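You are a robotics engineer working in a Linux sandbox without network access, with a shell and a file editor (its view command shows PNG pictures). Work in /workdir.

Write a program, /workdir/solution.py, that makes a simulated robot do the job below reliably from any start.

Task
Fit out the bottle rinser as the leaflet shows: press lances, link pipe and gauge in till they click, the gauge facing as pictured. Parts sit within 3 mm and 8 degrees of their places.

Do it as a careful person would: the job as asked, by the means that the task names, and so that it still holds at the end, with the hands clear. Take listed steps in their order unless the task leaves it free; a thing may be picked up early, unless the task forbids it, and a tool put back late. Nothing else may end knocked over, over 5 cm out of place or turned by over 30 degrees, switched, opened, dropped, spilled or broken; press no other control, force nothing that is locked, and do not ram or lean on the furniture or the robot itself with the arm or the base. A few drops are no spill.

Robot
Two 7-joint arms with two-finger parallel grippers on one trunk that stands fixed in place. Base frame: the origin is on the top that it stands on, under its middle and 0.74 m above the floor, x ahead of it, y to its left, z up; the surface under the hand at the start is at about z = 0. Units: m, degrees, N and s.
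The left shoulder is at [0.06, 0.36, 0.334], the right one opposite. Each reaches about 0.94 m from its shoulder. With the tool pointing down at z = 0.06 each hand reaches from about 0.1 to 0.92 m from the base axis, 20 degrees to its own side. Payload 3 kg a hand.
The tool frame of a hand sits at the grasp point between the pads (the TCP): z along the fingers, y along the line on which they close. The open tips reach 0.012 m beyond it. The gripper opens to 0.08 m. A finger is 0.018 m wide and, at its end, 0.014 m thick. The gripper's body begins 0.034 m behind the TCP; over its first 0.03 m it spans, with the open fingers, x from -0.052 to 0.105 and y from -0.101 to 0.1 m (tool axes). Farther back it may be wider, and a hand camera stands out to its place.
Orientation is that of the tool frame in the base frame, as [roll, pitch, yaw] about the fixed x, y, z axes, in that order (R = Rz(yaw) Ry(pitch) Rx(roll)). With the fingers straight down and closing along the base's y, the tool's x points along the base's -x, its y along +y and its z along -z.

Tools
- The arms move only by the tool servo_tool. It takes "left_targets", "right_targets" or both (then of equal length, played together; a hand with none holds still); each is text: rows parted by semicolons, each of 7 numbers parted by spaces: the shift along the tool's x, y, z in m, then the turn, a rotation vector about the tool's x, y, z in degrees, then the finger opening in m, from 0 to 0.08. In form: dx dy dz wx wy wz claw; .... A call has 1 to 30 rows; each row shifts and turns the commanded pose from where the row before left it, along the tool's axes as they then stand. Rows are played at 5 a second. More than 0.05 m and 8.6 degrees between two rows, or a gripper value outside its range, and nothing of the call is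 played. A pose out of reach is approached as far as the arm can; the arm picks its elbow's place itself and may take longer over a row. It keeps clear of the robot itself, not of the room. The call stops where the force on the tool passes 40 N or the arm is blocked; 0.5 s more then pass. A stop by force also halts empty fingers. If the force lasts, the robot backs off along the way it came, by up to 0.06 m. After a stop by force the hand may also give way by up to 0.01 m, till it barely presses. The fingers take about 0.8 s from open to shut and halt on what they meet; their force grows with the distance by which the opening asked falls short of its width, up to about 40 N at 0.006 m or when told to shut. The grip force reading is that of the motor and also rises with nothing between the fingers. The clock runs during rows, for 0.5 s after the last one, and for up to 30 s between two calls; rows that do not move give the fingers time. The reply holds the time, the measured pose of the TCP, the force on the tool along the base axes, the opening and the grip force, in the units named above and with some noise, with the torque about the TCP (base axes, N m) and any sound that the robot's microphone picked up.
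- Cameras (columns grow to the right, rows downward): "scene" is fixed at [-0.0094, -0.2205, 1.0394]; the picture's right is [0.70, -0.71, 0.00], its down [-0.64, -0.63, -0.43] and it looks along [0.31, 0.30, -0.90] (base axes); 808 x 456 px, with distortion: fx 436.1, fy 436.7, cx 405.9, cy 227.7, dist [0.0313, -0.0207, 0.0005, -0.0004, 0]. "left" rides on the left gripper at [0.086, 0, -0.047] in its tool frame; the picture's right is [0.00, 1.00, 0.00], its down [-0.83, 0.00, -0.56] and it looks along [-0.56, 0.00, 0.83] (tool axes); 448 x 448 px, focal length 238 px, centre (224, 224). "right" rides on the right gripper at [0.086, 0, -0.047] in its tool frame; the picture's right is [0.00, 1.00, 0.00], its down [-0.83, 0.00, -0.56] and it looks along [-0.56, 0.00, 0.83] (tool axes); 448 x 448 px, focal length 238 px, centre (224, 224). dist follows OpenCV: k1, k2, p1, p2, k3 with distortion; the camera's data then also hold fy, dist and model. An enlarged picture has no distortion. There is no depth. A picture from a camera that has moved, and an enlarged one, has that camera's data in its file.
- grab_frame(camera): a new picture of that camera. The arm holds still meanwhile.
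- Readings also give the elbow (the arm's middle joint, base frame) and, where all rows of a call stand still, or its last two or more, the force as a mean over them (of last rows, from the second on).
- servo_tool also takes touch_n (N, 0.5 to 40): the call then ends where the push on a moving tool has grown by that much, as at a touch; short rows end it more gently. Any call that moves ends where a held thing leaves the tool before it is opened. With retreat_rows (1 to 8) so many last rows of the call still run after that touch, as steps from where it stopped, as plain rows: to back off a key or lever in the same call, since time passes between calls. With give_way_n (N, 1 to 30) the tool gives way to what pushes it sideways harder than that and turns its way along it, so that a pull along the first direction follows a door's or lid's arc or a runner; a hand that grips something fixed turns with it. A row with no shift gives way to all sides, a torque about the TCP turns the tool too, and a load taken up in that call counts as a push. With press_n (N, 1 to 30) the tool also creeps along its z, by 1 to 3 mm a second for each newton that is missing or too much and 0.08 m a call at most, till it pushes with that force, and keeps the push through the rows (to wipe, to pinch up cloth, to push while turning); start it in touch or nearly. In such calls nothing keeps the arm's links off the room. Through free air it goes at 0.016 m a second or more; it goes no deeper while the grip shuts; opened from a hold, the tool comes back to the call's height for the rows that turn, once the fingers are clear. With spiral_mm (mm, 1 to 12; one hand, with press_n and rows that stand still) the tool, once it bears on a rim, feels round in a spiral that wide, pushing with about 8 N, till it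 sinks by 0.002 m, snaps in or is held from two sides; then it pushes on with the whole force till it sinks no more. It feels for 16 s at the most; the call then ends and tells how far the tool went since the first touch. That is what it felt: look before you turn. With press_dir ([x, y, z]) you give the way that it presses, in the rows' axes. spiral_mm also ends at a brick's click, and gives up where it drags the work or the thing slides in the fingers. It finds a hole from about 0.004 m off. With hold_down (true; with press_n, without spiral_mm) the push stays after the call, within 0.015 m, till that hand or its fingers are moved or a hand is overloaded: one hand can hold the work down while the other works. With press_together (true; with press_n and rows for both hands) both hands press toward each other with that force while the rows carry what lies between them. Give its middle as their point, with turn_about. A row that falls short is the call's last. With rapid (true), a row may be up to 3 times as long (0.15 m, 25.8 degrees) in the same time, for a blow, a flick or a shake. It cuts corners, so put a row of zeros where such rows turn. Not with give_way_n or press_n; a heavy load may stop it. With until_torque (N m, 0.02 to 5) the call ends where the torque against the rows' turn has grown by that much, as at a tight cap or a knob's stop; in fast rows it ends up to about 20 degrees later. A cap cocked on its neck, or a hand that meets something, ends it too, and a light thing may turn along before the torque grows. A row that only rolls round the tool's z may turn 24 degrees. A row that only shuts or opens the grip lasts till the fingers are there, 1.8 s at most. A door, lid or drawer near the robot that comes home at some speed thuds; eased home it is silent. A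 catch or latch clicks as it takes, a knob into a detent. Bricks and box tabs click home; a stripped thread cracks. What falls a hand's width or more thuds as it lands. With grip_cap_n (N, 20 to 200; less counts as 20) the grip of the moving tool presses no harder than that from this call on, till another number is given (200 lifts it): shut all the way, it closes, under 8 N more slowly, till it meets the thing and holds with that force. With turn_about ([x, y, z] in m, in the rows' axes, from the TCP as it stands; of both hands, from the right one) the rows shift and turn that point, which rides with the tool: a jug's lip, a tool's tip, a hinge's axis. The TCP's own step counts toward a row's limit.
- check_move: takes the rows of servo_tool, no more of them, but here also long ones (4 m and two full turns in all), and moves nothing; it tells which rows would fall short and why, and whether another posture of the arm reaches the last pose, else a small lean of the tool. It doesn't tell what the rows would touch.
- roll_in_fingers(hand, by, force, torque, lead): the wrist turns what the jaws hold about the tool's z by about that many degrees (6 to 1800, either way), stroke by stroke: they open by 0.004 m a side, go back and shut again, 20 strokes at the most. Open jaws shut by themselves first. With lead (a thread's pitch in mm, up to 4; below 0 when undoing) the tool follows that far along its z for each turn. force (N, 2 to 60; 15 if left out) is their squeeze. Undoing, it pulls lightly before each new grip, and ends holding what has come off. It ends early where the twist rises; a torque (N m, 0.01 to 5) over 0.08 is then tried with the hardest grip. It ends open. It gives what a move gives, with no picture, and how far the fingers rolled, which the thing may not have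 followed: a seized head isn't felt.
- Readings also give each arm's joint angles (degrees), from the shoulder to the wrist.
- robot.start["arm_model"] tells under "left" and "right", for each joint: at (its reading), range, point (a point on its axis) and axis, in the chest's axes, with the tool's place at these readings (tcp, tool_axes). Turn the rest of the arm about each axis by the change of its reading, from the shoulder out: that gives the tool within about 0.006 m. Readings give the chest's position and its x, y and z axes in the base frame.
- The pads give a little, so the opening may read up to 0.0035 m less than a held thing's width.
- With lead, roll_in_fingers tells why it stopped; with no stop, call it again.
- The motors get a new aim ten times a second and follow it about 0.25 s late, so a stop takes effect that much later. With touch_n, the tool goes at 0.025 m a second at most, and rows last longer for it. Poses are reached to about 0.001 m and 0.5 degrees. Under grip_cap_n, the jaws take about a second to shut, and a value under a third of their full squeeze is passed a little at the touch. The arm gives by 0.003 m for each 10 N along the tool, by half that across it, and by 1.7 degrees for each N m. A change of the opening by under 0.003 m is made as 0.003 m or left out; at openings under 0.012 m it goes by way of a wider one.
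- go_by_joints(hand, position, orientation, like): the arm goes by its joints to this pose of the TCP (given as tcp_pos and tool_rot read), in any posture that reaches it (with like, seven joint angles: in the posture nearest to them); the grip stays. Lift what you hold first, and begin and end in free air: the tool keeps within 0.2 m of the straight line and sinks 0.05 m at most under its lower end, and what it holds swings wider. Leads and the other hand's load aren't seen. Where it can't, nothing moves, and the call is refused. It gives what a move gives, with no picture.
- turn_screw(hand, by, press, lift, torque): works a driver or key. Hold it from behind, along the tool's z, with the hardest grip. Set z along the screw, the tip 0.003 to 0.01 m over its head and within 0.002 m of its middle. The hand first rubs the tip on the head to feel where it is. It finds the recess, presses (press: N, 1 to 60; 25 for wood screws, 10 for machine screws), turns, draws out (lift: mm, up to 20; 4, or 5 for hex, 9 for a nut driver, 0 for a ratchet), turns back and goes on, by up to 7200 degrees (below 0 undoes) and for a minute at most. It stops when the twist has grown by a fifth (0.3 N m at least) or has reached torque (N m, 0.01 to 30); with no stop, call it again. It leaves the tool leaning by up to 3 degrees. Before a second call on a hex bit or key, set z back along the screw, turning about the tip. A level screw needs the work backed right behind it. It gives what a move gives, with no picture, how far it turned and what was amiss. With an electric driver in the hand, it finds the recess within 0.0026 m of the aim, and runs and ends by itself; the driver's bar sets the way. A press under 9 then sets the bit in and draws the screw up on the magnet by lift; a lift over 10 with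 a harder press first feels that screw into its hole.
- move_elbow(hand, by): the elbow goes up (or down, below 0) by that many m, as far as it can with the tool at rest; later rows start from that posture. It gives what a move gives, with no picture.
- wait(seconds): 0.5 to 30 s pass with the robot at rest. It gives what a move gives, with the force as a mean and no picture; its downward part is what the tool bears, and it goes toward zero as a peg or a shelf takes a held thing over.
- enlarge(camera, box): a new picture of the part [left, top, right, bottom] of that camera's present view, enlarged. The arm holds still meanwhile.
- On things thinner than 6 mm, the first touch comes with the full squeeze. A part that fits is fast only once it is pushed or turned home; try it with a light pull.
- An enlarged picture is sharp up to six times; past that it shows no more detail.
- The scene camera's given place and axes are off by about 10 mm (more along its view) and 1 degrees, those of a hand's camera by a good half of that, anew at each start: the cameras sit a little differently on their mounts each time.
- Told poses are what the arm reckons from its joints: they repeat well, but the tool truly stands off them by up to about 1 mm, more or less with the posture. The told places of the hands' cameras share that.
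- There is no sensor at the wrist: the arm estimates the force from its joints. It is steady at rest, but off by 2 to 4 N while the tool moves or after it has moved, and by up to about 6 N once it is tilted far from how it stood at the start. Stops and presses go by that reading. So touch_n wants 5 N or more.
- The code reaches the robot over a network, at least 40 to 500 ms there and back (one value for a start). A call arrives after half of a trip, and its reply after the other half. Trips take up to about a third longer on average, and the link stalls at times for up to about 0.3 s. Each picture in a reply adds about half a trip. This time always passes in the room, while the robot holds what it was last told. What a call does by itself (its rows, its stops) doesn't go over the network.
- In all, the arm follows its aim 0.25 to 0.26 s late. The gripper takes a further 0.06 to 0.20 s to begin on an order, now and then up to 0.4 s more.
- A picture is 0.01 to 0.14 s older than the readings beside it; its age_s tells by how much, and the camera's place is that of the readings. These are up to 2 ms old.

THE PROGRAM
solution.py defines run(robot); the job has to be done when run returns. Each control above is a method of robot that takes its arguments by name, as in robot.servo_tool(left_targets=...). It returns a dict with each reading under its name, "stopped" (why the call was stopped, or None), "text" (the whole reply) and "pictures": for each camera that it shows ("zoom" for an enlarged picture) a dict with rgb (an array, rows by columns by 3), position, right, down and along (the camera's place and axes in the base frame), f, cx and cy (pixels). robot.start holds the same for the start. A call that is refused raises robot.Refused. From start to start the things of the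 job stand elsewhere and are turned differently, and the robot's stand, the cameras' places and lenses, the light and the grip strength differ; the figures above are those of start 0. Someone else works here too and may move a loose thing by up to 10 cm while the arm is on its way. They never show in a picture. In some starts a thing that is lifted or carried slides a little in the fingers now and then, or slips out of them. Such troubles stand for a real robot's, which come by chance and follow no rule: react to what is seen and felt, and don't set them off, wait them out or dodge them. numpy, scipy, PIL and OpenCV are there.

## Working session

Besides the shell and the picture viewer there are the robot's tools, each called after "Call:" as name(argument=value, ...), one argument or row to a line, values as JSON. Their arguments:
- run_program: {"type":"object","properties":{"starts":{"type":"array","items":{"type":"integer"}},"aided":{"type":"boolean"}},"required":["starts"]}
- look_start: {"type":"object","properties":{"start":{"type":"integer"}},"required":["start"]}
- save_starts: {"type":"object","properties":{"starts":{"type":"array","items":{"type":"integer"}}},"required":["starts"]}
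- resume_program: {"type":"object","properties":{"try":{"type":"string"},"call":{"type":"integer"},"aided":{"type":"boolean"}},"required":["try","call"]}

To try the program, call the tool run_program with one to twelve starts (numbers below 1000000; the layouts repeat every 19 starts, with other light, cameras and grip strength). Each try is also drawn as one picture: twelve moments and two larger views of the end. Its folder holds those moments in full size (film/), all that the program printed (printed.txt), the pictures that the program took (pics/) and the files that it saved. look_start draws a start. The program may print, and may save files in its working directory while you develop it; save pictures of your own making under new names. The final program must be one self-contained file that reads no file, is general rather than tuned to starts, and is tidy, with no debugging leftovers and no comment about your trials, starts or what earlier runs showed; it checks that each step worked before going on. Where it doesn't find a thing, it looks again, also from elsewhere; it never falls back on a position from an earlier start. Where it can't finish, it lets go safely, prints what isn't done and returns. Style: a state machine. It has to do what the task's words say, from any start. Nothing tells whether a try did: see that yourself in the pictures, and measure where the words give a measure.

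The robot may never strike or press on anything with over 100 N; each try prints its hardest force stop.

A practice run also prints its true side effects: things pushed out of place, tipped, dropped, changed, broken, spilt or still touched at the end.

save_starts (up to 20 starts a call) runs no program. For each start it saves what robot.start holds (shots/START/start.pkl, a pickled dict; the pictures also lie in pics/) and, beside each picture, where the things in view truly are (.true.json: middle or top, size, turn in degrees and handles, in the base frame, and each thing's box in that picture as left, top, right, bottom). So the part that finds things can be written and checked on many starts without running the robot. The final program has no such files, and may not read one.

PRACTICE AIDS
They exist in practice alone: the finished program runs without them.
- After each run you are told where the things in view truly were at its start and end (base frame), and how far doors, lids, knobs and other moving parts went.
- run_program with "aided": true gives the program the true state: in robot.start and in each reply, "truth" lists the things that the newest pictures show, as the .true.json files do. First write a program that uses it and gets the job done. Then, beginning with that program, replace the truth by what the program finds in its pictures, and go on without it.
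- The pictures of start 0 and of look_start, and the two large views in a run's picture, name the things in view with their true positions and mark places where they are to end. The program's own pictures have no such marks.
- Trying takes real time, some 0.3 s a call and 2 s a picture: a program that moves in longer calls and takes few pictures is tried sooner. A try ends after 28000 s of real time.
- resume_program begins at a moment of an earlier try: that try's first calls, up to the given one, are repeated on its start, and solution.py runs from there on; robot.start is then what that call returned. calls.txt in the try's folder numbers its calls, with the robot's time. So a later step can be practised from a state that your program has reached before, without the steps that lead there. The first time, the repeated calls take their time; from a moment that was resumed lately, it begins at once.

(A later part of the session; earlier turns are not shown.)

```bash
cd /workdir; cat src/d_models.py src/e_kin.py src/f_cell.py
```

```text
# ---------------------------------------------------------------- the hand

NOMINAL_MOUNT = pose(axes((-0.5622, 0, 0.827), EY), (0.086, 0, -0.047))
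FULL_OPENING = 0.08


@functools.cache
def hand_in_mm(opening, camera):
    half = opening / 2
    solids = [Block((-20, 20), (-101, 101), (-115, -34)), Block((-53, -20), (-18, 18), (-82, -45))]
    if camera:
        solids += [Block((68, 108), (-17, 17), (-84, -38)), Block((20, 75), (-9, 9), (-102, -62)),
                   Block((-60, 45), (-60, 60), (-160, -100))]
    for side in (-1, 1):
        for width, inner, outer, length in ((9, 0, 14.5, (-6, 12)), (10, 1, 22, (-20, -6)), (11, 7, 27, (-35, -20))):
            solids.append(Block((-width, width), sorted((side * (half + inner), side * (half + outer))), length))
    return Shape(*solids, step=8 * MM)


def hand_shape(opening, camera=True):
    """The gripper in its tool frame."""
    return hand_in_mm(round(opening / MM), camera)


# ---------------------------------------------------------------- the parts

@dataclass(eq=False)
class Grasp:
    """A way to hold a part. A final grasp leaves the part free to go into its place."""
    tool: np.ndarray
    width: float
    opening: float
    cost: float
    final: bool


def grasps(point, R, width, opening, cost=0, final=False, tilts=(0,), rolls=(0,), depths=(3,), sides=(0,)):
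    """Grasps of a point (mm), with the tool rolled about its x and tilted about its y from R."""
    return [Grasp(backed(pose(R @ turn(EX, roll) @ turn(EY, tilt) @ turn(EZ, side), np.array(point) * MM), depth * MM),
                  width * MM, opening * MM, cost + abs(tilt) / 40 + (depth - depths[0]) / 5, final)
            for tilt, roll, depth, side in itertools.product(tilts, rolls, depths, sides)]


@dataclass(eq=False)
class Kind:
    """A sort of thing. Its origin is on its seat, and its z is up when it is fitted."""
    name: str
    shape: Shape
    colour: str
    mark: tuple
    rests: list
    patch: float = 0.0
    spins: int = 1
    grasps: list = ()
    lies: list = ()
    travel: float = 0.0
    clicks: int = 1
    grip: float = 200

    def alike(self, M):
        """The poses that can't be told from M; the first of a round thing has its y uppermost."""
        if self.spins > 2 and abs(M[2, 2]) < 0.99:
            M = pose(axes(M[:3, 2], np.cross(EZ, M[:3, 2])), M[:3, 3])
        return [M @ pose(turn(EZ, 360 * k / self.spins)) for k in range(self.spins)]

    def levelled(self, M):
        """The pose set truly upright if it is nearly so."""
        if angle(M[:3, 2], EZ) > 3:
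            return M
        R = axes(EZ, M[:3, 0])
        return pose(R, place(M, self.shape.middle) - R @ self.shape.middle)


def headings(*rotations, pace=15):
    return [turn(EZ, yaw) @ R for R in rotations for yaw in range(0, 360, pace)]


def spigot(colour, radius, length, collar, height):
    return [(0, -length, colour), (radius - 1, -length, colour), (radius, 1 - length, colour),
            (radius, 0, colour), (collar, 0, colour), (collar, height, colour), (0, height, "")]


UPRIGHT, FROM_TOP, FROM_SIDE = np.eye(3), axes(-EZ, EX), axes(-EY, -EZ)
BOTH_SIDES, ROLLS, TILTS, DEPTHS = (0, 180), (0, -10, 10, -20, 20), (0, -20, 20, -40, 40), (3, 5.5, 8)

LANCE = Kind(
    "lance", colour="blue", mark=(0, 0, 8), patch=70e-6, spins=24, travel=18 * MM,
    shape=Shape(Turned([(0, -18, "steel"), (4, -18, "steel"), (5, -17, "steel"), (5, 0, "blue"), (9, 0, "blue"),
                        (9, 14.8, "blue"), (7.6, 16.2, "blue"), (4, 16.2, "steel"), (4, 70.2, "brass"),
                        (4, 76.2, "brass"), (1.2, 81, "brass"), (0, 81, "")])),
    lies=[turn(EX, 93)], rests=[UPRIGHT] + headings(turn(EX, 93), turn(EX, 65), turn(EX, 115), pace=10),
    grasps=grasps((0, 0, 50), FROM_TOP, 8, 30, final=True, tilts=TILTS)
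    + grasps((0, 0, 8), FROM_SIDE, 18, 26, 1, tilts=TILTS, depths=(3, 6), sides=BOTH_SIDES)
    + grasps((0, 0, -13), FROM_SIDE, 10, 18, 2, tilts=TILTS[:3], depths=(4,), sides=BOTH_SIDES)
    + [g for z in (28, 40, 52, 64) for g in grasps((0, 0, z), FROM_SIDE, 8, 16, 2, tilts=TILTS[:3],
                                                  depths=(7, 9), sides=BOTH_SIDES)])

CUP = Kind(
    "neck cup", colour="white", mark=(0, 0, 20), spins=24, travel=65 * MM, clicks=0, grip=20,
    shape=Shape(Turned([(r, z, "white") for r, z in ((4.5, 0), (10, 0), (10, 10), (17, 12), (25, 28), (25, 40),
                                                     (22, 40), (22, 29), (14, 15), (4.5, 15))])),
    lies=[UPRIGHT, turn(EX, 64), turn(EX, 180)],
    rests=[UPRIGHT, turn(EX, 180)] + headings(turn(EX, 64), turn(EX, 90), turn(EX, 25), pace=20),
    grasps=grasps((0, 0, 34), FROM_TOP, 50, 66, final=True, tilts=(0, -15, 15, -30, 30, -45, 45), depths=(4,))
    + grasps((0, 0, 34), FROM_TOP, 50, 60, tilts=(-65, 65, -90, 90), depths=(3, 8))
    + grasps((0, 0, 34), UPRIGHT, 50, 60, 1, tilts=(0, -20, 20), depths=(8, 11))
    + grasps((0, 0, 2), UPRIGHT, 20, 30, 1, tilts=(0, -20, 20), depths=(7,)))

BEND = [(21.6 + 8.4 * np.cos(a), 0, 19.6 + 8.4 * np.sin(a)) for a in np.linspace(0, np.pi / 2, 6)]
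LINK = Kind(
    "link pipe", colour="red", mark=(0, 0, 13), patch=350e-6, spins=2, travel=18 * MM,
    shape=Shape(Tube([(30, 0, 7)] + BEND + [(-x, y, z) for x, y, z in BEND[::-1]] + [(-30, 0, 7)], 7, "red"),
                *(Turned(spigot("red", 5, 18, 8.5, 11), at=(x, 0, 0)) for x in (-30, 30))),
    lies=[turn(EX, 94)], rests=headings(UPRIGHT, turn(EX, 92), turn(EX, 62), turn(EX, 122)),
    grasps=grasps((0, 0, 28), FROM_TOP, 14, 24, final=True, rolls=(0, -15, 15, -25, 25, -35, 35))
    + grasps((0, 0, -11), FROM_SIDE, 70, 80, 0.5, tilts=TILTS, depths=DEPTHS, sides=BOTH_SIDES)
    + grasps((0, 0, 10), FROM_SIDE, 77, 80, 6, tilts=TILTS, depths=DEPTHS, sides=BOTH_SIDES)
    + [g for x, z in itertools.product((-30, 30), (-3, 2, 8))
       for g in grasps((x, 0, z), FROM_SIDE, 17, 25, 1, tilts=TILTS, rolls=ROLLS, depths=DEPTHS, sides=BOTH_SIDES)]
    + [g for x in (-10, 0, 10) for g in grasps((x, 0, 28), FROM_SIDE @ turn(EZ, 90), 14, 21, 2,
                                               rolls=ROLLS, depths=DEPTHS, sides=BOTH_SIDES)])

GAUGE = Kind(
    "gauge", colour="brass", mark=(0, 0, -2), patch=60e-6, travel=18 * MM,
    shape=Shape(Turned(spigot("brass", 5, 17.8, 8, 13)[:-2] + [(8, 13, ""), (0, 13, "")]),
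                Turned([(0, -11, "black"), (21.8, -11, "black"), (24, -8.8, "black"), (24, 9.8, "black"),
                        (22.8, 11, "black"), (21.5, 11, "dial"), (0, 11, "")], at=(0, 0, 34), axis=EY)),
    lies=[turn(EX, -90), turn(EX, 90)],
    rests=headings(UPRIGHT, *(turn(EX, side * tilt) for side in (-1, 1) for tilt in (65, 90, 115)),
                   turn(EY, 68)),
    grasps=[g for R in (FROM_TOP, FROM_TOP @ turn(EZ, 180))
            for g in grasps((0, 0, 49), R, 22, 31, final=True, tilts=(0, -15, -30))]
    + [g for R in (FROM_SIDE, turn(EZ, 180) @ FROM_SIDE)
       for g in grasps((0, 0, 0.5), R, 16, 24, 1, tilts=TILTS, rolls=ROLLS, depths=(3, 5), sides=BOTH_SIDES)
       + [g for around in range(-75, 76, 15) for g in grasps(
           (0, 0, 34), R @ turn(EZ, around), 48, 56, 2, tilts=TILTS, depths=(6, 10, 14), sides=BOTH_SIDES)]]
    + [g for R in (FROM_TOP @ turn(EY, 90), FROM_TOP @ turn(EY, -90))
       for g in grasps((0, 0, 34), R, 22, 31, 2, tilts=TILTS, depths=(10,), sides=BOTH_SIDES)])

KINDS = LANCE, CUP, LINK, GAUGE


# ---------------------------------------------------------------- the rinser and its surroundings

BACK_ROW, FRONT_ROW = [(31, y) for y in (-78, 0, 78)], [(-31, y) for y in (-30, 30, 78)]
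SOCKET = [(5.25, -18, "dark"), (10.2, -18, "steel"), (10.2, 0, "steel"), (6.7, 0, "steel"), (5.25, -1.8, "dark")]
SOCKETS = Shape(*(Turned(SOCKET, at=(x, y, 0)) for x, y in BACK_ROW + FRONT_ROW))
SOCKET_HEIGHT, BOARD_HEIGHT = 54 * MM, 10 * MM

PAN = Kind(
    "rinser pan", colour="brass", mark=(-31, 57, -18), patch=400e-6, rests=headings(UPRIGHT, pace=5),
    shape=Shape(*SOCKETS.solids, Block((16, 46), (-97, 97), (-43, -18), "steel"),
                Block((-46, 16), (-45, -15), (-43, -18), "steel"), Block((-46, -16), (14, 96), (-43, -18), "brass"),
                Block((-36, -26), (96, 136), (-31, -21)), Block((-62.5, 72.5), (-125, 125), (-44, -42)),
                *(Block((x - 1, x + 1), (-125, 125), (-44, -32.5), "steel") for x in (-61.5, 71.5)),
                *(Block((-62.5, 72.5), (y - 1, y + 1), (-44, -32.5), "steel") for y in (-124, 124)), step=5 * MM))

STEPS = ([(LANCE, pose(p=(x * MM, y * MM, 0))) for x, y in BACK_ROW]
         + [(CUP, pose(p=(x * MM, y * MM, 16 * MM))) for x, y in BACK_ROW]
         + [(LINK, pose(turn(EZ, 90), (-31 * MM, 0, 0))), (GAUGE, pose(turn(EZ, 90), (-31 * MM, 78 * MM, 0)))])

BOARD = Shape(Block((-140, 140), (-280, 280), (-10, 0), "teal"), step=20 * MM)
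BOARD_UNDER_PAN = pose(p=(-25 * MM, 0, BOARD_HEIGHT - SOCKET_HEIGHT))
HOLDER, PEG = (Shape(Turned([(0, 0, ""), (r, 0, ""), (r, 16, ""), (0, 16, "")])) for r in (10, 4))
BOARD_FITTINGS = ([(HOLDER, xy) for xy in ((75, 175), (5, 230), (-65, 175), (-100, -25), (-100, -85), (-100, 70))]
                  + [(PEG, xy) for xy in ((85, -170), (7, -230), (-71, -170))])


def slab(x, y, z):
    return Shape(Block(x, y, z), step=0.1)


TABLE = slab((-1000, 1500), (-1500, 1500), (-200, 0))
UNSURVEYED = slab((-160, 160), (-400, 400), (0, 120))
LEAFLET = slab((0, 300), (-900, 320), (0, 340)), pose(turn(EY, 35), (0.148, 0, -BOARD_HEIGHT))
BACK_WALL, SHELF = slab((355, 800), (-1500, 1500), (0, 1500)), slab((255, 800), (-1500, -270), (310, 500))
SIDE_WALL = slab((-800, 800), (585, 900), (0, 1500))
SIDE_WALL_AT_NEAREST = pose(p=(0.3, -0.1, 0))
TRUNK = Shape(Block((-50, 92), (-48, 48), (0, 125)), Tube([(0, 0, 0), (0, 0, 1100)], 35, ""), step=20 * MM)
COLUMN = Shape(Turned([(r, z, "") for r, z in ((0, 0), (102, 0), (102, 230), (118, 280), (118, 390), (0, 440))]),
               step=30 * MM)


# ---------------------------------------------------------------- arm kinematics

class Chain:
    """Kinematics of one arm, for many postures at once. Joint angles are in degrees."""

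    def __init__(self, model, chest):
        self.zero = np.array(model["at"], float)
        self.low, self.high = np.array(model["range"], float).T
        self.points = place(chest, model["point"])
        self.axes = unit(np.array(model["axis"]) @ chest[:3, :3].T)
        tool = np.array(model["tool_axes"], float)
        self.tool = chest @ pose(axes(tool[2], tool[0]), model["tcp"])

    def forward(self, q):
        """Tool poses, and the joints' points and axes."""
        R, p = np.tile(np.eye(3), (len(q), 1, 1)), np.zeros((len(q), 3))
        points, ways = [], []
        for point, axis, a in zip(self.points, self.axes, np.radians(q - self.zero).T[..., None, None]):
            points.append(R @ point + p)
            ways.append(R @ axis)
            K = np.cross(np.eye(3), axis)
            R = R @ (np.eye(3) + np.sin(a) * K + (1 - np.cos(a)) * K @ K)
            p = points[-1] - R @ point
        tools = np.tile(np.eye(4), (len(q), 1, 1))
        tools[:, :3, :3], tools[:, :3, 3] = R, p
        return tools @ self.tool, np.stack(points, 1), np.stack(ways, 1)

    def spine(self, q):
        """The shoulder, elbow, wrist and the top of the hand for each posture."""
        tools, points, _ = self.forward(q)
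        return np.stack([points[:, 1], points[:, 3], points[:, 4], points[:, 6] - 0.107 * tools[:, :3, 2]], 1)

    def margin(self, q):
        return np.minimum(q - self.low, self.high - q).min(-1)

    def strain(self, q):
        """How awkward postures are: near a limit, leaning far, or with the elbow or wrist twisted."""
        return (np.maximum(0, 15 - self.margin(q)) / 5 + q[..., 1].clip(0) / 90
                + (q[..., 2] / 70) ** 4 + (q[..., 4] / 100) ** 4)

    def step(self, q, goals, wish=0.0):
        """One least-squares step toward the goals; wish is followed as far as the tool stays put."""
        tools, points, ways = self.forward(q)
        spin = Rotation.from_matrix(goals[:, :3, :3] @ tools[:, :3, :3].transpose(0, 2, 1)).as_rotvec()
        miss = np.hstack([goals[:, :3, 3] - tools[:, :3, 3], 0.2 * spin])
        J = np.concatenate([np.cross(ways, tools[:, None, :3, 3] - points), 0.2 * ways], 2)
        Jt, size = J.transpose(0, 2, 1), np.linalg.norm(miss, axis=1)
        wish = np.radians(wish + 0 * q)[..., None]
        damping = (1e-5 + 0.05 * size ** 2)[:, None, None] * np.eye(6)
        move = (wish + J @ np.linalg.solve(Jt @ J + damping, miss[..., None] - Jt @ wish))[..., 0]
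        move *= np.minimum(1, 0.4 / (np.abs(move).max(1, keepdims=True) + 1e-9))
        return np.clip(q + np.degrees(move), self.low, self.high), size

    def follow(self, q, path):
        """The postures along a path of near poses with the least joint motion, or None if out of reach."""
        least, q, postures = min(2, self.margin(q) - 0.3), np.array([q], float), []
        for goal in path:
            for _ in range(3):
                q, miss = self.step(q, goal[None])
            if miss[0] > 2 * MM or self.margin(q)[0] < least:
                return None
            postures.append(q[0])
        return np.array(postures)

    def solve(self, goals, easy):
        """For each goal a posture near the easy one, and its strain; infinite where there is none."""
        wrists = np.linspace(self.low[6], self.high[6], 7)[1::2]
        q = np.tile([np.r_[easy[:6], wrist] for wrist in wrists], (len(goals), 1))
        goals = np.repeat(goals, len(wrists), 0)
        for k in range(32):
            away = np.maximum(0, 25 - (q - self.low)) - np.maximum(0, 25 - (self.high - q))
            q, miss = self.step(q, goals, (0.5 * away + 0.05 * (easy - q) * (np.arange(7) < 6)) * (k < 26))
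        strain = np.where((miss < MM) & (self.margin(q) > 3), self.strain(q), np.inf).reshape(-1, len(wrists))
        best = np.argmin(strain - self.margin(q).reshape(strain.shape) / 100, 1)
        return q[best + len(wrists) * np.arange(len(best))], strain[np.arange(len(best)), best]


# ---------------------------------------------------------------- what is where

@dataclass(eq=False)
class Part:
    kind: Kind
    pose: np.ndarray

    @property
    def body(self):
        return self.kind.shape, self.pose

    @property
    def middle(self):
        return place(self.pose, self.kind.shape.middle)


class Cell:
    """The board, the pan, the loose parts and the steps that are done."""

    def __init__(self):
        self.board = self.pan = None
        self.surveyed = False
        self.loose, self.done = [], set()

    def set_pan(self, M):
        self.pan = pose(axes(EZ, M[:3, 0]), (*M[:2, 3], SOCKET_HEIGHT))

    def seat(self, step):
        return self.pan @ STEPS[step][1]

    def fitted(self, but=None, pan=None):
        return [(STEPS[step][0].shape, (self.pan if pan is None else pan) @ STEPS[step][1])
                for step in self.done - {but}]

    def missing(self, kind):
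        """How many parts of a kind are needed and not yet found."""
        needed = sum(k is kind and step not in self.done for step, (k, _) in enumerate(STEPS))
        return needed - sum(part.kind is kind for part in self.loose)

    def has_room_for(self, part):
        """Whether the part lies neither in another thing nor where one of its kind is known to be."""
        twins = [place(M, shape.middle) for shape, M in self.things() if shape is part.kind.shape]
        return (all(np.linalg.norm(part.middle - twin) > 15 * MM for twin in twins)
                and gaps(part.kind.shape, [part.pose], self.things(), MM)[0] > -4 * MM)

    def ground(self):
        return [(TABLE, pose())] + ([] if self.board is None else [(BOARD, self.board)])

    def things(self, but=None):
        """The pan and the parts that no hand holds."""
        if self.pan is None:
            return []
        return [(PAN.shape, self.pan)] + self.fitted() + [part.body for part in self.loose if part is not but]

    def room(self):
        """The large things around the board."""
        if self.board is None:
            return [(TRUNK, pose()), (SIDE_WALL, SIDE_WALL_AT_NEAREST)]
        around = (BACK_WALL, SIDE_WALL, SHELF) + (() if self.surveyed else (UNSURVEYED,))
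        return [(TRUNK, pose()), (LEAFLET[0], self.board @ LEAFLET[1])] + [(shape, self.board) for shape in around]

    def obstacles(self, but=None):
        """All that stands on the ground or around it."""
        fittings = () if self.board is None else BOARD_FITTINGS
        return (self.room() + self.things(but)
                + [(shape, self.board @ pose(p=(x * MM, y * MM, 0))) for shape, (x, y) in fittings])
```

```bash
cd /workdir; cat src/g_arm.py src/h_find.py
```

```text
# ---------------------------------------------------------------- the arms

DOWN = axes(-EZ, -EX)
ROW, ROW_TURN, SWING = 0.045, 8.0, 30.0
LINK_RADIUS = 0.075
TRAVEL_GAP = 12 * MM
STAND_OFF, LIFT, HOVER = 55 * MM, 70 * MM, 8 * MM


class Arm:
    """One arm with its hand, its camera and the part that it holds."""

    def __init__(self, robot, name, readings, cell):
        self.robot, self.name, self.readings, self.cell = robot, name, readings, cell
        chest = pose(np.array(readings["chest axes"]).T, readings["chest position"])
        self.chain = Chain(readings["arm_model"][name], chest)
        self.shoulder = self.chain.points[1]
        self.rest = pose(DOWN, self.shoulder * [1, 0.97, 0] + [0.27, 0, 0.62])
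        self.easy = self.chain.solve([self.rest], self.joints * [0, 1, 0, 1, 0, 1, 1])[0][0]
        self.mount = NOMINAL_MOUNT.copy()
        self.focal, self.frame_size = readings["pictures"][name]["f"], len(readings["pictures"][name]["rgb"])
        self.opening, self.aim = FULL_OPENING, self.rest
        self.other = self.part = self.hold = self.grasp = self.way_out = None
        self.snaps, self.setbacks, self.chance = 0, [], np.random.default_rng(0)

    @property
    def tool(self):
        R = Rotation.from_euler("xyz", self.readings[self.name + "_tool_rot"], degrees=True).as_matrix()
        return pose(R, self.readings[self.name + "_tcp_pos"])

    @property
    def joints(self):
        return np.array(self.readings[self.name + "_joint angles"], float)

    @property
    def width(self):
        return self.readings[self.name + "_gripper_width"]

    def call(self, control, **arguments):
        try:
            reply = getattr(self.robot, control)(**arguments)
        except self.robot.Refused as refusal:
            raise Trouble(f"{control} was refused: {refusal}") from refusal
        self.readings.update(reply)
        self.snaps += sum(str(reply.get("heard")).count(sound) for sound in ("snap", "click"))
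        return reply

    # ---- clearance

    def bodies(self):
        """The arm, the hand and its load as obstacles."""
        links = Shape(Tube(self.chain.spine(self.joints[None])[0] / MM, LINK_RADIUS / MM, ""), step=50 * MM)
        load = [(self.part.kind.shape, self.tool @ self.hold)] if self.part else []
        return [(links, pose()), (hand_shape(self.width), self.tool)] + load

    def columns(self):
        return [(COLUMN, pose(p=arm.shoulder * [1, 1, 0])) for arm in (self, self.other)]

    def link_gaps(self, postures, obstacles):
        """For each posture, the least distance of the forearm and wrist to the obstacles."""
        spine = self.chain.spine(postures)
        balls = np.concatenate([np.linspace(spine[:, 1], spine[:, 2], 8), spine[None, :, 3]])
        return np.min([shape.distance(local(M, balls)).min(0) for shape, M in obstacles], 0) - LINK_RADIUS

    def keeps_clear(self, tools, postures, obstacles):
        """Whether a way keeps its distance from the obstacles; near its ends it may be as close as they are."""
        gap = self.link_gaps(postures, obstacles)
        if gap.min() < min(gap[0] - MM, 0):
            return False
        tools = np.array(tools)
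        run = np.r_[0, np.cumsum([d + 0.15 * np.radians(a) for d, a in map(apart, tools, tools[1:])])]
        widening = 0.1 * (np.array([run, run[-1] - run]) - 0.05).clip(0)
        bodies = [(hand_shape(self.width), np.eye(4))] + ([(self.part.kind.shape, self.hold)] if self.part else [])
        for shape, M in bodies:
            gap, inboard = (gaps(shape, tools @ M, others, TRAVEL_GAP) for others in (obstacles, self.columns()))
            needed = np.min(gap[[0, -1], None] + widening, 0).clip(None, TRAVEL_GAP)
            if gap[-1] < 0 or np.any(gap < needed - MM) or inboard.min() < min(inboard[0], 0) - 10 * MM:
                return False
        return True

    # ---- finding a way

    def line(self, q, start, legs):
        """The poses and postures along straight legs, or None if the arm can't follow them."""
        tools = [start]
        for goal, long_way in legs:
            tools += sweep(tools[-1], goal, ROW / 3, ROW_TURN / 2, long_way)
        postures = self.chain.follow(q, tools)
        return None if postures is None else (tools, postures)

    def landing(self, poses):
        """An easy posture at the first pose from which the arm goes on through the others, or None."""
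        deepest = poses[:2][-1]
        (q,), (strain,) = self.chain.solve([deepest], self.easy)
        back = np.isfinite(strain) and self.line(q, deepest, [(poses[0], False)])
        return back[1][-1] if back and self.line(q, deepest, [(M, False) for M in poses[2:]]) else None

    def straight_ways(self, goal, then, room):
        """Ways up, across and down that leave the joints so much room at the goal, lowest first."""
        lowest = min(self.tool[2, 3], goal[2, 3])
        for rise, long_way in itertools.product((0, 0.04, 0.08, 0.13, 0.2), (False, True)):
            legs = [(raised(self.tool, lowest + rise), False), (raised(goal, lowest + rise), long_way), (goal, False)]
            way = self.line(self.joints, self.tool, legs)
            onward = way and self.line(way[1][-1], goal, [(M, False) for M in then])
            if onward and self.chain.margin(onward[1]).min() >= room:
                yield legs, *way

    def swinging_ways(self, goal, landing, detours):
        """Ways up, then by the joints, directly or through a posture chosen by chance, and down."""
        ups, downs = ([way for height in (0.22, 0.3, 0.4, 0.15, 0) if (way := self.line(q, M, [(raised(M, height), False)]))]
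                      for q, M in ((self.joints, self.tool), (landing, goal)))
        for k in range(len(ups) + detours if ups and downs else 0):
            up, down = ups[k % len(ups)], downs[k % len(downs)]
            stops = np.array([up[1][-1], down[1][-1]])
            if k >= len(ups):
                via = (stops.sum(0) + self.easy) / 3 + self.chance.normal(0, 20, 7)
                stops = np.insert(stops, 1, via.clip(self.chain.low + 8, self.chain.high - 8), 0)
            swing = np.vstack([np.linspace(a, b, 30) for a, b in zip(stops, stops[1:])])
            legs = [(up[0][-1], False), *zip(self.chain.forward(stops[1:-1])[0], stops[1:-1]),
                    (down[0][-1], stops[-1]), (goal, False)]
            yield legs, [*up[0], *self.chain.forward(swing)[0], *down[0][::-1]], np.vstack([up[1], swing, down[1][::-1]])

    def shortcoming(self, legs):
        """Why the robot says that the arm would fall short on these straight legs, if it does."""
        path = [self.tool]
        for goal, long_way in legs:
            path += sweep(path[-1], goal, 0.15, 45, long_way)
        reply = self.call("check_move", **{self.name + "_targets": "; ".join(self.rows(path[1:]))})
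        return reply.get(self.name + " hand would fall short", "")

    def route(self, goal, then=(), detours=8):
        """A clear way to the goal from which the arm can go on straight through the poses then.

        It is a list of legs (pose, how), where how is a posture for a move by joints, or else
        tells whether the hand spins the long way round. None if there is no way."""
        obstacles = self.cell.ground() + self.cell.obstacles() + self.other.bodies()
        landing, last = self.landing([goal, *then]), [(M, False) for M in then[:1]]
        if then and "no clear posture" in self.shortcoming([(goal, False)] + last):
            return None
        room = 0 if landing is None else min(10, self.chain.margin(landing) - 5)
        for legs, *way in self.straight_ways(goal, then, room):
            if self.keeps_clear(*way, obstacles) and not self.shortcoming(legs + last):
                return legs
        for legs, *way in () if landing is None else self.swinging_ways(goal, landing, detours):
            if self.keeps_clear(*way, obstacles):
                return legs
        return None

    # ---- moving

    def rows(self, path):
        steps = [twist(inverse(A) @ B) for A, B in zip([self.tool] + path, path)]
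        return [" ".join(f"{v:.5f}" for v in (*step[:3], *np.degrees(step[3:]), self.opening)) for step in steps]

    def play(self, path, **options):
        """Servos through the poses; tells why it stopped, if it did."""
        rows = self.rows(path)
        for first in range(0, len(rows), 30):
            reply = self.call("servo_tool", **{self.name + "_targets": "; ".join(rows[first:first + 30])}, **options)
            if reply["stopped"]:
                return reply["stopped"]
        return None

    def stand(self, rows, **options):
        return self.play([self.tool] * rows, **options)

    def run_through(self, path):
        if stopped := self.play(path):
            raise Trouble(f"the {self.name} arm {stopped}")

    def swing(self, goal, posture):
        """Goes by the joints, in steps so short that they keep to the planned way."""
        postures = np.linspace(self.joints, posture, int(np.abs(posture - self.joints).max() / SWING) + 2)[1:]
        for M, q in zip([*self.chain.forward(postures)[0][:-1], goal], postures):
            orientation = Rotation.from_matrix(M[:3, :3]).as_euler("xyz", degrees=True)
            if stopped := self.call("go_by_joints", hand=self.name, position=M[:3, 3].tolist(),
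                                    orientation=orientation.tolist(), like=q.tolist())["stopped"]:
                raise Trouble(f"the {self.name} arm {stopped}")

    def drive(self, legs):
        """Goes along the legs of a route."""
        for by_joints, group in itertools.groupby(legs, lambda leg: np.ndim(leg[1]) > 0):
            path = [self.tool]
            for goal, how in group:
                if by_joints:
                    self.swing(goal, how)
                elif how or not np.allclose(goal, path[-1], atol=2 * MM):
                    path += sweep(path[-1], goal, ROW, ROW_TURN, how) + [goal]
            if path[1:]:
                self.run_through(path[1:] + path[-1:])
        distance, turned = apart(self.tool, legs[-1][0])
        if distance > 15 * MM or turned > 5:
            raise Trouble(f"the {self.name} arm fell short of its goal")

    def go(self, goal, then=(), detours=8):
        """Goes to the goal if there is a clear way; tells whether there was."""
        legs = self.route(goal, then, detours)
        if legs:
            self.aim = goal
            self.drive(legs)
        return bool(legs)

    def straight(self, goal):
        self.drive([(goal, False)])

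    def settle(self, goal):
        """Takes up the last millimetres to a near pose."""
        for _ in range(2):
            distance, turned = apart(self.tool, goal)
            if distance < 0.6 * MM and turned < 0.5:
                return
            self.run_through(sweep(self.tool, goal, ROW / 2, ROW_TURN / 2) + [goal] * 2)
        if apart(self.tool, goal)[0] > 3 * MM:
            raise Trouble(f"the {self.name} arm fell short of its goal")

    def feel(self, goal, force=8, pace=4 * MM):
        """Goes slowly toward a pose; tells whether a touch ended the move."""
        return bool(self.play(sweep(self.tool, goal, pace, 1) + [goal], touch_n=force))

    def fingers(self, opening, **options):
        self.opening = min(opening, FULL_OPENING)
        self.stand(2, **options)

    def park(self):
        """Goes high up on its own side, out of the other arm's way, and eases its posture."""
        if apart(self.tool, self.rest)[0] > 20 * MM and not self.go(self.rest, detours=200):
            raise Trouble(f"the {self.name} arm has no clear way up")
        if np.abs(self.joints - self.easy).max() > 15:
            self.drive([(self.rest, self.easy)])

    # ---- gripping

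    @property
    def grips(self):
        return abs(self.width - self.grasp.width) < 4.5 * MM

    def take(self, part, M, grasp, tool):
        """Comes in along the fingers and grips the part that is at M."""
        self.grasp, self.way_out = grasp, backed(tool, STAND_OFF)
        self.settle(self.way_out)
        if self.feel(tool):
            raise Trouble(f"the {self.name} hand touched something on its way to the {part.kind.name}")
        self.settle(tool)
        self.fingers(0, grip_cap_n=part.kind.grip)
        if not self.grips:
            raise Trouble(f"the {self.name} hand missed the {part.kind.name}")
        self.part, self.hold, self.way_out = part, inverse(self.tool) @ M, None
        self.hold[1, 3] -= (self.hold @ grasp.tool)[1, 3]

    def leave(self):
        """Goes back out of a narrow place."""
        way_out, self.way_out = self.way_out, None
        if way_out is not None:
            self.straight(way_out)

    def let_go(self):
        self.part, self.way_out = None, backed(self.tool, STAND_OFF)
        self.fingers(self.grasp.opening)
        self.leave()

    def push(self, first, last):
        """Comes down at the first pose, goes gently along toward the last one and rises."""
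        self.way_out = shifted(first, LIFT * EZ)
        if self.feel(first):
            raise Trouble(f"the {self.name} hand touched something on its way down")
        self.feel(last, force=7)
        self.straight(shifted(self.tool, 3 * MM * unit(first[:3, 3] - last[:3, 3])))
        self.way_out = shifted(self.tool, LIFT * EZ)
        self.leave()

    def press(self, force, rows=10, **options):
        """Pushes straight down."""
        return self.stand(rows, press_n=force, press_dir=(-self.tool[2, :3]).tolist(), **options)

    # ---- looking

    def viewpoint(self, target, distance, heading, lean):
        """The tool pose whose camera looks at the target, leaning from straight down toward the heading."""
        R = turn(EZ, heading) @ turn(EY, -lean) @ axes(-EZ, EY)
        return pose(R, target - distance * R[:, 2]) @ inverse(self.mount)

    def look(self, target=None, radius=None):
        """A picture: the whole view, or the part of it around a point, enlarged."""
        if target is None:
            picture = self.call("grab_frame", camera=self.name)["pictures"][self.name]
        else:
            x, y, depth = local(self.tool @ self.mount, target)
            size, scale = self.frame_size, self.focal / max(depth, MM)
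            half = np.clip(radius * scale, size / 12 + 1, size / 2)
            u, v = np.clip(np.array([x, y]) * scale + size / 2, half, size - half)
            box = [round(side) for side in (u - half, v - half, u + half, v + half)]
            picture = self.call("enlarge", camera=self.name, box=box)["pictures"]["zoom"]
        blockers = [(hand_shape(self.width, camera=False), self.tool, MM),
                    (hand_shape(self.other.width), self.other.tool, MM)]
        return View(picture, self.tool, self.mount, blockers)


# ---------------------------------------------------------------- finding things

COARSE_TO_FINE, FINE = (5, 3.5, 2.5, 1.5, 1, 0.7), (2, 1.5, 1, 0.7)
LIKELY, SURE = 0.45, 0.62


def ray(view, pixel, heights):
    """The points at these heights that appear at a pixel."""
    eye, way = view.camera[:3, 3], view.camera[:3, :3] @ np.r_[(pixel - view.centre) / view.f, 1]
    return eye + np.outer((np.array(heights) - eye[2]) / min(way[2], -0.1), way)


def blobs(view, colour, smallest):
    """The middles of the patches of a colour, largest first; smallest is an area on the table."""
    _, _, stats, middles = cv2.connectedComponentsWithStats(np.uint8(view.tints[colour] > 0.5))
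    area = stats[:, cv2.CC_STAT_AREA] * (view.camera[2, 3] / view.f) ** 2
    return [middles[k] for k in np.argsort(-area) if k and area[k] > smallest]


def coloured_spots(kind, views):
    """Where the patches of a kind's colour are, from two views."""
    heights = np.arange(0, 0.14, 2 * MM)
    for view, second in (views, views[::-1]):
        partners = np.reshape(blobs(second, kind.colour, kind.patch), (-1, 2))
        for pixel in blobs(view, kind.colour, kind.patch):
            points = ray(view, pixel, heights)
            miss = np.linalg.norm(second.project(points)[0][:, None] - partners, axis=2).min(1, initial=99)
            yield points[miss.argmin()] if miss.min() < 6 else ray(view, pixel, [0.02])[0]


def round_spots(kind, views, middle, rests):
    """Where the outline of a kind shows in the views around a point, best first."""
    shifts, spots = grid(*[np.arange(-48, 49, 4)] * 2), []
    for tile, R in itertools.product(grid(range(-250, 251, 100), range(-400, 401, 100)), rests):
        M = pose(R, middle * [1, 1, 0] + tile + 0.025 * EZ - R @ kind.mark * MM)
        score = np.mean([agreement(view, kind.shape, M, shifts, 3 * MM) for view in views], 0).reshape(25, 25)
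        peaks = np.flatnonzero((score == cv2.dilate(score, np.ones((9, 9)))) & (score > 0.3))
        spots += [(score.flat[k], place(M, np.array(kind.mark) * MM) + shifts[k]) for k in peaks]
    return sorted(spots, key=lambda spot: -spot[0])


def dial_shows(M, views):
    """Above 0 if the views show the gauge's dial on the side where the pose has it, below 0 if on the other."""
    evidence = 0.0
    for view, side in itertools.product(views, (-1, 1)):
        face = place(M, (circle(24)[:, [0, 2, 1]] * 15 + [0, 11.5 * side, 34]) * MM)
        facing = side * M[:3, 1] @ unit(view.camera[:3, 3] - face.mean(0))
        u, v = view.project(face[view.shows(face)])[0].astype(int).T
        evidence += side * max(0, facing - 0.15) * np.sum(view.tints["dial"][v, u] - view.tints["black"][v, u]) / 24
    return evidence


def righted(kind, M, views):
    """The pose, turned round if it is a gauge whose dial shows on the other side."""
    return M @ pose(turn(EZ, 180)) if kind is GAUGE and dial_shows(M, views) < -0.03 else M


def recognise(kind, point, views, others=(), span=12):
    """The pose of a thing whose mark lies within span (mm) of a point, and how well it fits the views."""
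    steps = np.linspace(-span, span, 9)
    shifts, trials = grid(steps, steps, steps[::2]), []
    for R in kind.rests:
        M = pose(R, point - R @ kind.mark * MM)
        score = sum(agreement(view, kind.shape, M, shifts, span / 5 * MM) for view in views)
        trials.append((score.max(), shifted(M, shifts[score.argmax()])))
    trials.sort(key=lambda trial: -trial[0])
    fits = [fit(kind.shape, M, views, COARSE_TO_FINE, others) for _, M in trials[:5]]
    return fit(kind.shape, righted(kind, max(fits, key=lambda found: found[1])[0], views), views, FINE, others)


def refit(shape, M, views, others, millimetres, degrees, frame=None):
    """Fits a shape that is expected at M, give or take so much along and about the frame's axes."""
    frame = pose(p=place(M, shape.middle)) if frame is None else frame
    prior = M, frame, tolerances(millimetres * np.ones(3), degrees * np.ones(3))
    return max((fit(shape, M, views, reaches, others, prior) for reaches in (FINE, COARSE_TO_FINE)),
               key=lambda found: found[1])


def locate_in_hand(shape, expected, view):
    """The pose of a part between the fingers, where it may have slid or swung from the expected one."""
    def merit(found):
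        distance, turned = apart(expected, found[0])
        return found[1] - 5 * distance - 0.003 * turned

    fits = [refit(shape, expected, [view], (), (2, 0.5, 2), (3, 3, 2), view.tool)]
    if fits[0][1] < 0.72:
        shifts, trials = grid(range(-15, 16, 3), (0,), range(-15, 16, 3)) @ view.tool[:3, :3].T, []
        for swing, roll in itertools.product(range(-42, 43, 6), (0, -10, 10)):
            M = view.tool @ pose(turn(EY, swing) @ turn(EX, roll)) @ inverse(view.tool) @ expected
            score = agreement(view, shape, M, shifts, 1.5 * MM)
            trials.append((shifted(M, shifts[score.argmax()]), score.max()))
        fits += [refit(shape, M, [view], (), (4, 0.7, 4), (6, 6, 3), view.tool)
                 for M, _ in sorted(trials, key=merit)[-6:]]
    return max(fits, key=merit)


def candidates(kind, views, cell, barred, thorough):
    """Parts of a kind that the wide views seem to show, best first."""
    if kind.colour in VIVID:
        spots = coloured_spots(kind, views)
    else:
        rests = kind.rests[::3] if thorough else kind.rests[:1]
        spots = [point for _, point in round_spots(kind, views, cell.board[:3, 3], rests)]
        barred = [(shape, M) for shape, M in barred if shape is not LANCE.shape]
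    tried, found = [place(M, np.array(kind.mark) * MM) for shape, M in barred if shape is kind.shape], []
    for point in spots:
        if (np.all(np.abs(local(cell.board, point)[:2]) < (0.3, 0.48)) and len(found) < cell.missing(kind) + 4
                and all(np.linalg.norm(point - other) > 0.025 for other in tried)
                and all(shape.distance(local(M, point)) > 5 * MM for shape, M in barred)):
            tried.append(point)
            found.append(recognise(kind, point, views, cell.things(), 12 if kind.colour in VIVID else 16))
    found.sort(key=lambda one: -one[1])
    return [Part(kind, M) for M, score in found[:cell.missing(kind) + 1] if score > LIKELY]


def survey(arm, cell, side, heading, thorough):
    """Looks over the board from two places; forgets the parts that are gone and finds the missing ones."""
    views = []
    for ahead, distance, lean in ((0.07, 0.46, 25), (0.1, 0.42, 0), (0.12, 0.42, 22), (0.12, 0.36, 8), (0.04, 0.4, -12)):
        if len(views) < 2 and arm.go(arm.viewpoint(place(cell.board, (ahead, side, 0)), distance, heading, lean)):
            views.append(arm.look())
    if len(views) < 2:
        return
    for part in list(cell.loose):
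        seeing = [view for view in views if view.shows(part.middle[None], cell.things(part))[0]]
        if seeing and fit(*part.body, seeing, FINE, cell.things(part))[1] < LIKELY:
            cell.loose.remove(part)
    barred = cell.things() + arm.columns() + [(TRUNK, pose()), (LEAFLET[0], cell.board @ LEAFLET[1] @ pose(p=0.02 * EX))]
    parts = [part for kind in KINDS if cell.missing(kind) for part in candidates(kind, views, cell, barred, thorough)]
    closer = [[arm.look(part.middle, 0.07) for part in parts] for view in views[::-1] if parts and arm.go(view.tool)]
    found = [(part.kind, *recognise(part.kind, place(part.pose, np.array(part.kind.mark) * MM), pair, cell.things(), 6))
             for part, pair in zip(parts, zip(*closer))]
    for kind, M, score in sorted(found, key=lambda one: -one[2]):
        if score > SURE and cell.missing(kind) and cell.has_room_for(Part(kind, M)):
            cell.loose.append(Part(kind, kind.levelled(M)))
    cell.surveyed = True


def locate_sockets(M, view):
    """The pose of the pan, looked for within 2 cm of M, and how well it fits the view."""
    shifts, trials = grid(*[np.arange(-21, 22, 1.5)] * 2), []
    for z in range(-20, 21, 4):
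        level = shifted(M, z * MM * EZ)
        score = agreement(view, SOCKETS, level, shifts, MM)
        trials.append((score.max(), shifted(level, shifts[score.argmax()])))
    trials.sort(key=lambda trial: -trial[0])
    return max((fit(SOCKETS, M, [view], (3, 2) + FINE) for _, M in trials[:2]), key=lambda found: found[1])


def fit_mounts(sightings, pan):
    """Finds how the cameras sit on the hands from (arm, tool pose, pan in the camera's frame) triples.
    Corrects the arms' mounts and gives the pan's pose."""
    arms = list(dict.fromkeys(arm for arm, _, _ in sightings))

    def unpack(x):
        return pan @ small(x[:6]), {arm: NOMINAL_MOUNT @ small(v) for arm, v in zip(arms, x[6:].reshape(-1, 6))}

    def misfits(x):
        M, mounts = unpack(x)
        return np.array([twist(inverse(M) @ tool @ mounts[arm] @ seen) for arm, tool, seen in sightings])

    def residuals(x):
        M = unpack(x)[0]
        return np.r_[(misfits(x) / tolerances([0.5] * 3, (0.4, 0.4, 0.2))).ravel(),
                     (x[6:].reshape(-1, 6) / tolerances([8] * 3, [1] * 3)).ravel(),
                     (M[2, 3] - SOCKET_HEIGHT) / (0.5 * MM), M[:2, 2] / np.radians(0.15)]

    x = least_squares(residuals, np.zeros(6 + 6 * len(arms)), loss="soft_l1", x_scale=MM).x
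    M, mounts = unpack(x)
    for arm in arms:
        arm.mount[:] = mounts[arm]
    return M
```

```bash
cd /workdir; cat src/i_plan.py
```

```text
# ---------------------------------------------------------------- planning

STEEPEST = 50
LEAST_GAP, AMPLE_GAP, GROUND_GAP = 1.5 * MM, 10 * MM, 1.2 * MM
HANDOVER_COST, DETOUR_COST = 3, 12


@dataclass
class Pick:
    arm: Arm
    part: Part
    pose: np.ndarray
    grasp: Grasp

    @property
    def tool(self):
        return self.pose @ self.grasp.tool


def lean_of(tools):
    return angle(np.array(tools)[..., :3, 2], -EZ)


def finger_gaps(grasp, tools, obstacles):
    """How far the hand, open or shut, stays from the obstacles at each pose."""
    return np.minimum(*(gaps(hand_shape(w), tools, obstacles, AMPLE_GAP) for w in (grasp.opening, grasp.width)))


def way_gap(grasp, tool, obstacles, rise=0.0):
    """How far the hand stays from the obstacles as it comes in open, and as it rises shut."""
    steps = np.array([0, 0.15, 0.3, 0.5, 0.75, 1])
    coming = gaps(hand_shape(grasp.opening), [backed(tool, s * STAND_OFF) for s in steps], obstacles, AMPLE_GAP)
    rising = gaps(hand_shape(grasp.width), [shifted(tool, s * rise * EZ) for s in steps], obstacles, AMPLE_GAP)
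    return min(coming.min(), rising.min())


def gap_cost(gap):
    return np.where(gap < LEAST_GAP, np.inf, ((AMPLE_GAP - gap) / (5 * MM)) ** 2)


def reach_cost(arm, tools):
    """How awkward each pose is for the arm; infinite where it is out of reach."""
    tools = np.array(tools)
    postures, cost = arm.chain.solve(tools, arm.easy)
    cost += np.abs(postures[:, 6] - arm.joints[6]) / 360
    for M in arm.setbacks:
        turned = Rotation.from_matrix(tools[:, :3, :3] @ M[:3, :3].T).magnitude()
        cost += 2 * np.exp(-np.sum((tools[:, :3, 3] - M[:3, 3]) ** 2, 1) / 0.08 ** 2 - (turned / 0.35) ** 2)
    wrist_gap = np.linalg.norm(arm.chain.spine(postures)[:, 2:] - arm.other.shoulder, axis=2).min(1)
    link_gap = arm.link_gaps(postures, arm.cell.ground() + arm.cell.room())
    easy = (arm.chain.margin(postures) > 8) & (np.abs(postures[:, 2]) < 75)
    return np.where(easy & (wrist_gap > 0.19) & (link_gap > 5 * MM), cost, np.inf)


def ranked(costs, things):
    return [(costs[k], things[k]) for k in np.argsort(costs) if np.isfinite(costs[k])]


class Planner:
    """Chooses hands, grasps and meeting places that the arms reach and that keep clear of everything."""

    def __init__(self, cell, arms):
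        self.cell, self.arms = cell, arms

    def obstacles(self, but=None):
        return self.cell.obstacles(but) + self.arms[0].columns()

    def placings(self, arm, step, grasp, hold):
        """The tool poses that seat the held part, with their costs, best first."""
        kind, obstacles = STEPS[step][0], self.obstacles()
        tools = [seat @ inverse(hold) for seat in kind.alike(self.cell.seat(step))]
        if not grasp.final or lean_of(tools[0]) > STEEPEST:
            return
        costs = gap_cost(finger_gaps(grasp, tools, obstacles)) + reach_cost(arm, tools)
        for cost, tool in ranked(costs, tools):
            if way_gap(grasp, tool, obstacles, kind.travel + HOVER) >= LEAST_GAP:
                yield cost, tool

    def finishing(self, step):
        """A function that tells what it costs an arm to do the step with a grasp."""
        @functools.cache
        def cost(arm, grasp):
            return next(self.placings(arm, step, grasp, inverse(grasp.tool)), (np.inf,))[0]
        return cost

    @staticmethod
    def takings(giver, kind, held, hold, finishing):
        """The final grasps, with the part's pose in the giver's hand, by which the other hand can take over."""
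        finals = [grasp for grasp in kind.grasps if grasp.final]
        for grasp in sorted(finals, key=lambda g: g.cost + finishing(giver.other, g)):
            if np.isinf(finishing(giver.other, grasp)):
                return
            for M in kind.alike(hold):
                tool = M @ grasp.tool
                if (tool[2, 2] < 0.15 and way_gap(grasp, tool, [(hand_shape(held.width), pose())]) > 4 * MM
                        and way_gap(held, pose(), [(hand_shape(grasp.width), tool)]) > 4 * MM):
                    yield grasp, M

    def fits_between_fingers(self, pick):
        """What it costs to come near enough to the things round a part; infinite if the hand would touch."""
        hand, shut = hand_shape(pick.grasp.opening), hand_shape(pick.grasp.width + 4 * MM)
        if (gaps(hand, [pick.tool], self.cell.ground(), GROUND_GAP)[0] < GROUND_GAP
                or gaps(shut, [pick.grasp.tool], [(pick.part.kind.shape, pose())], MM)[0] < MM):
            return np.inf
        return gap_cost(way_gap(pick.grasp, pick.tool, self.obstacles(pick.part), LIFT))

    def adjusted(self, pick):
        """The tool pose for a pick whose part was seen anew, or None if the hand no longer fits there."""
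        for back in np.arange(0, 2.1, 0.5) * MM:
            tool = backed(pick.tool, back)
            if gaps(hand_shape(pick.grasp.opening), [tool], self.cell.ground(), GROUND_GAP)[0] >= GROUND_GAP:
                return tool if way_gap(pick.grasp, tool, self.obstacles(pick.part), LIFT) > MM else None
        return None

    def picks(self, step, working):
        """The ways to pick up a part for a step, best first; the working arm is favoured."""
        kind, queue, finishing, order = STEPS[step][0], [], self.finishing(step), itertools.count()

        @functools.cache
        def sequel(arm, grasp):
            if np.isfinite(finishing(arm, grasp)):
                return finishing(arm, grasp)
            for final, M in self.takings(arm, kind, grasp, inverse(grasp.tool), finishing):
                if next(self.meetings(arm, M @ final.tool), None) is not None:
                    return HANDOVER_COST + finishing(arm.other, final)
            return DETOUR_COST

        for part in (part for part in self.cell.loose if part.kind is kind):
            ways = [(M, g) for M in kind.alike(part.pose) for g in kind.grasps if lean_of(M @ g.tool) <= STEEPEST]
            tools = [M @ g.tool for M, g in ways]
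            for arm in self.arms if ways else ():
                costs = reach_cost(arm, tools) + lean_of(tools) / 30 + 0.5 * (arm is not working)
                costs += [g.cost for _, g in ways]
                handover = HANDOVER_COST + min(finishing(arm.other, g) for g in kind.grasps if g.final)
                for cost, (M, g) in ranked(costs, ways):
                    least = cost + (0 if g.final else min(handover, DETOUR_COST))
                    heapq.heappush(queue, (least, next(order), cost, Pick(arm, part, M, g)))
        while queue:
            _, _, cost, pick = heapq.heappop(queue)
            if cost is None:
                yield pick
            elif np.isfinite(cost := cost + self.fits_between_fingers(pick)):
                heapq.heappush(queue, (cost + sequel(pick.arm, pick.grasp), next(order), None, pick))

    def slides(self, part):
        """Shifts that take a part along the ground to a more open place, best first."""
        obstacles, runs, best = self.obstacles(part), np.arange(0, 81, 5) * MM, []
        step_up = [(BOARD, shifted(self.cell.board, -3 * MM * EZ))]
        for way in circle(24):
            shifts = np.outer(runs, way)
            gap = gaps(part.kind.shape, [shifted(part.pose, shift) for shift in shifts], obstacles + step_up, 0.025)
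            above = (part.middle + shifts) * [1, 1, 0] + 0.1 * EZ
            headroom = np.min([shape.distance(local(M, above)) for shape, M in obstacles], 0).clip(None, 0.1)
            outside = np.linalg.norm(np.maximum(0, np.abs(local(self.cell.board, above)[:, :2]) - (0.1, 0.25)), axis=1)
            free = (np.minimum.accumulate(gap) > min(gap[0], 2 * MM) - MM) & (runs > 15 * MM)
            cost = np.where(free, 0.1 * runs + 0.5 * outside - gap - headroom, np.inf)
            best.append((cost.min(), shifts[cost.argmin()]))
        return [shift for _, shift in ranked(*zip(*best))]

    def pushes(self, part):
        """Arms, with their first and last tool poses, that push a hemmed-in part free with shut fingers."""
        hand, around = hand_shape(0), self.cell.ground() + self.obstacles(part)
        points = place(part.pose, part.kind.shape.points) - part.middle
        for shift, side in itertools.product(self.slides(part), np.array((0, -8, 8, -18, 18)) * MM):
            way, across = unit(shift), unit(np.cross(EZ, shift))
            lane = points[np.abs(points @ across - side) < 8 * MM]
            if not len(lane):
                continue
            spot = part.middle + side * across + ((lane @ way).min() - 20 * MM) * way + points[:, 2].min() * EZ
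            tools = [pose(R, spot + (14 + abs(lean) / 8) * MM * EZ)
                     for lean in (0, -25, 25) for R in headings(turn(EY, lean) @ DOWN, pace=30)]
            tools = [M for M, gap in zip(tools, gaps(hand, tools, around + [part.body], 2 * MM)) if gap > LEAST_GAP]
            last = shift + 12 * MM * way
            for arm in self.arms if tools else ():
                for _, tool in ranked(reach_cost(arm, tools) + lean_of(tools) / 30, tools):
                    path = [shifted(tool, s * last + up * EZ) for s in np.linspace(0, 1, 7) for up in (0, 0.02, LIFT)]
                    if gaps(hand, path, around, 2 * MM).min() > LEAST_GAP:
                        yield arm, tool, shifted(tool, last)

    def meetings(self, giver, taker_tool):
        """Poses of the giver's tool where the other hand reaches taker_tool, given in the giver's frame."""
        pair = pose(axes(EZ + taker_tool[:3, 2] + 0.01 * EX, EZ - taker_tool[:3, 2]))
        facing = axes(-EZ, giver.other.shoulder - giver.shoulder)
        obstacles, pan = self.cell.ground() + self.obstacles(), self.cell.pan[:3, 3]
        for height in (0.2, 0.26, 0.33):
            places = list(itertools.product((0.27, 0.33, 0.4), (-0.12, 0, 0.12), (0, -40, 40), (0, -30, 30), (0, -20, 20)))
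            tools = np.array([pose(turn(EZ, yaw) @ turn(EY, pitch) @ turn(EX, roll) @ facing, (x, y, height))
                              for x, y, pitch, yaw, roll in places]) @ inverse(pair)
            costs = reach_cost(giver, tools) + reach_cost(giver.other, tools @ taker_tool)
            costs += [abs(pitch) / 60 + abs(yaw) / 40 + abs(roll) / 30 - 5 * min(0.12, np.hypot(x - pan[0], y - pan[1]))
                      for x, y, pitch, yaw, roll in places]
            for _, tool in ranked(costs, tools)[:12]:
                if gaps(hand_shape(FULL_OPENING), [tool, tool @ taker_tool], obstacles, 15 * MM).min() >= 15 * MM:
                    yield tool

    def free_places(self, arm):
        """Tool poses that put the held part down on a free piece of the board."""
        kind, obstacles = arm.part.kind, self.obstacles()
        spots = place(self.cell.board, grid(range(-100, 61, 20), range(-240, 241, 20)))
        free = np.min([shape.distance(local(M, spots + 0.015 * EZ)) for shape, M in obstacles], 0)
        spots = spots[np.argsort(-free)[:12]]
        for R in [*kind.lies, (arm.tool @ arm.hold)[:3, :3]]:
            turned = [M for yawed in headings(R, pace=30) for M in kind.alike(pose(yawed))
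                      if lean_of(M @ inverse(arm.hold)) <= STEEPEST + 15]
            turned.sort(key=lambda M: round(lean_of(M @ inverse(arm.hold))))
            foot = R @ kind.shape.middle * [1, 1, 0] + (kind.shape.points @ R[2]).min() * EZ
            parts = [pose(M[:3, :3], spot - M[:3, :3] @ kind.shape.middle * [1, 1, 0] - foot[2] * EZ)
                     for M in turned[:12] for spot in spots]
            tools = [M @ inverse(arm.hold) for M in parts]
            costs = reach_cost(arm, tools) + reach_cost(arm.other, tools).clip(0, 2) if tools else []
            for _, (M, tool) in ranked(costs, list(zip(parts, tools))):
                if (gaps(kind.shape, [M], obstacles, AMPLE_GAP)[0] > 5 * MM
                        and finger_gaps(arm.grasp, [tool], self.cell.ground())[0] > 0.5 * MM
                        and way_gap(arm.grasp, tool, obstacles, LIFT) > 5 * MM):
                    yield tool
```

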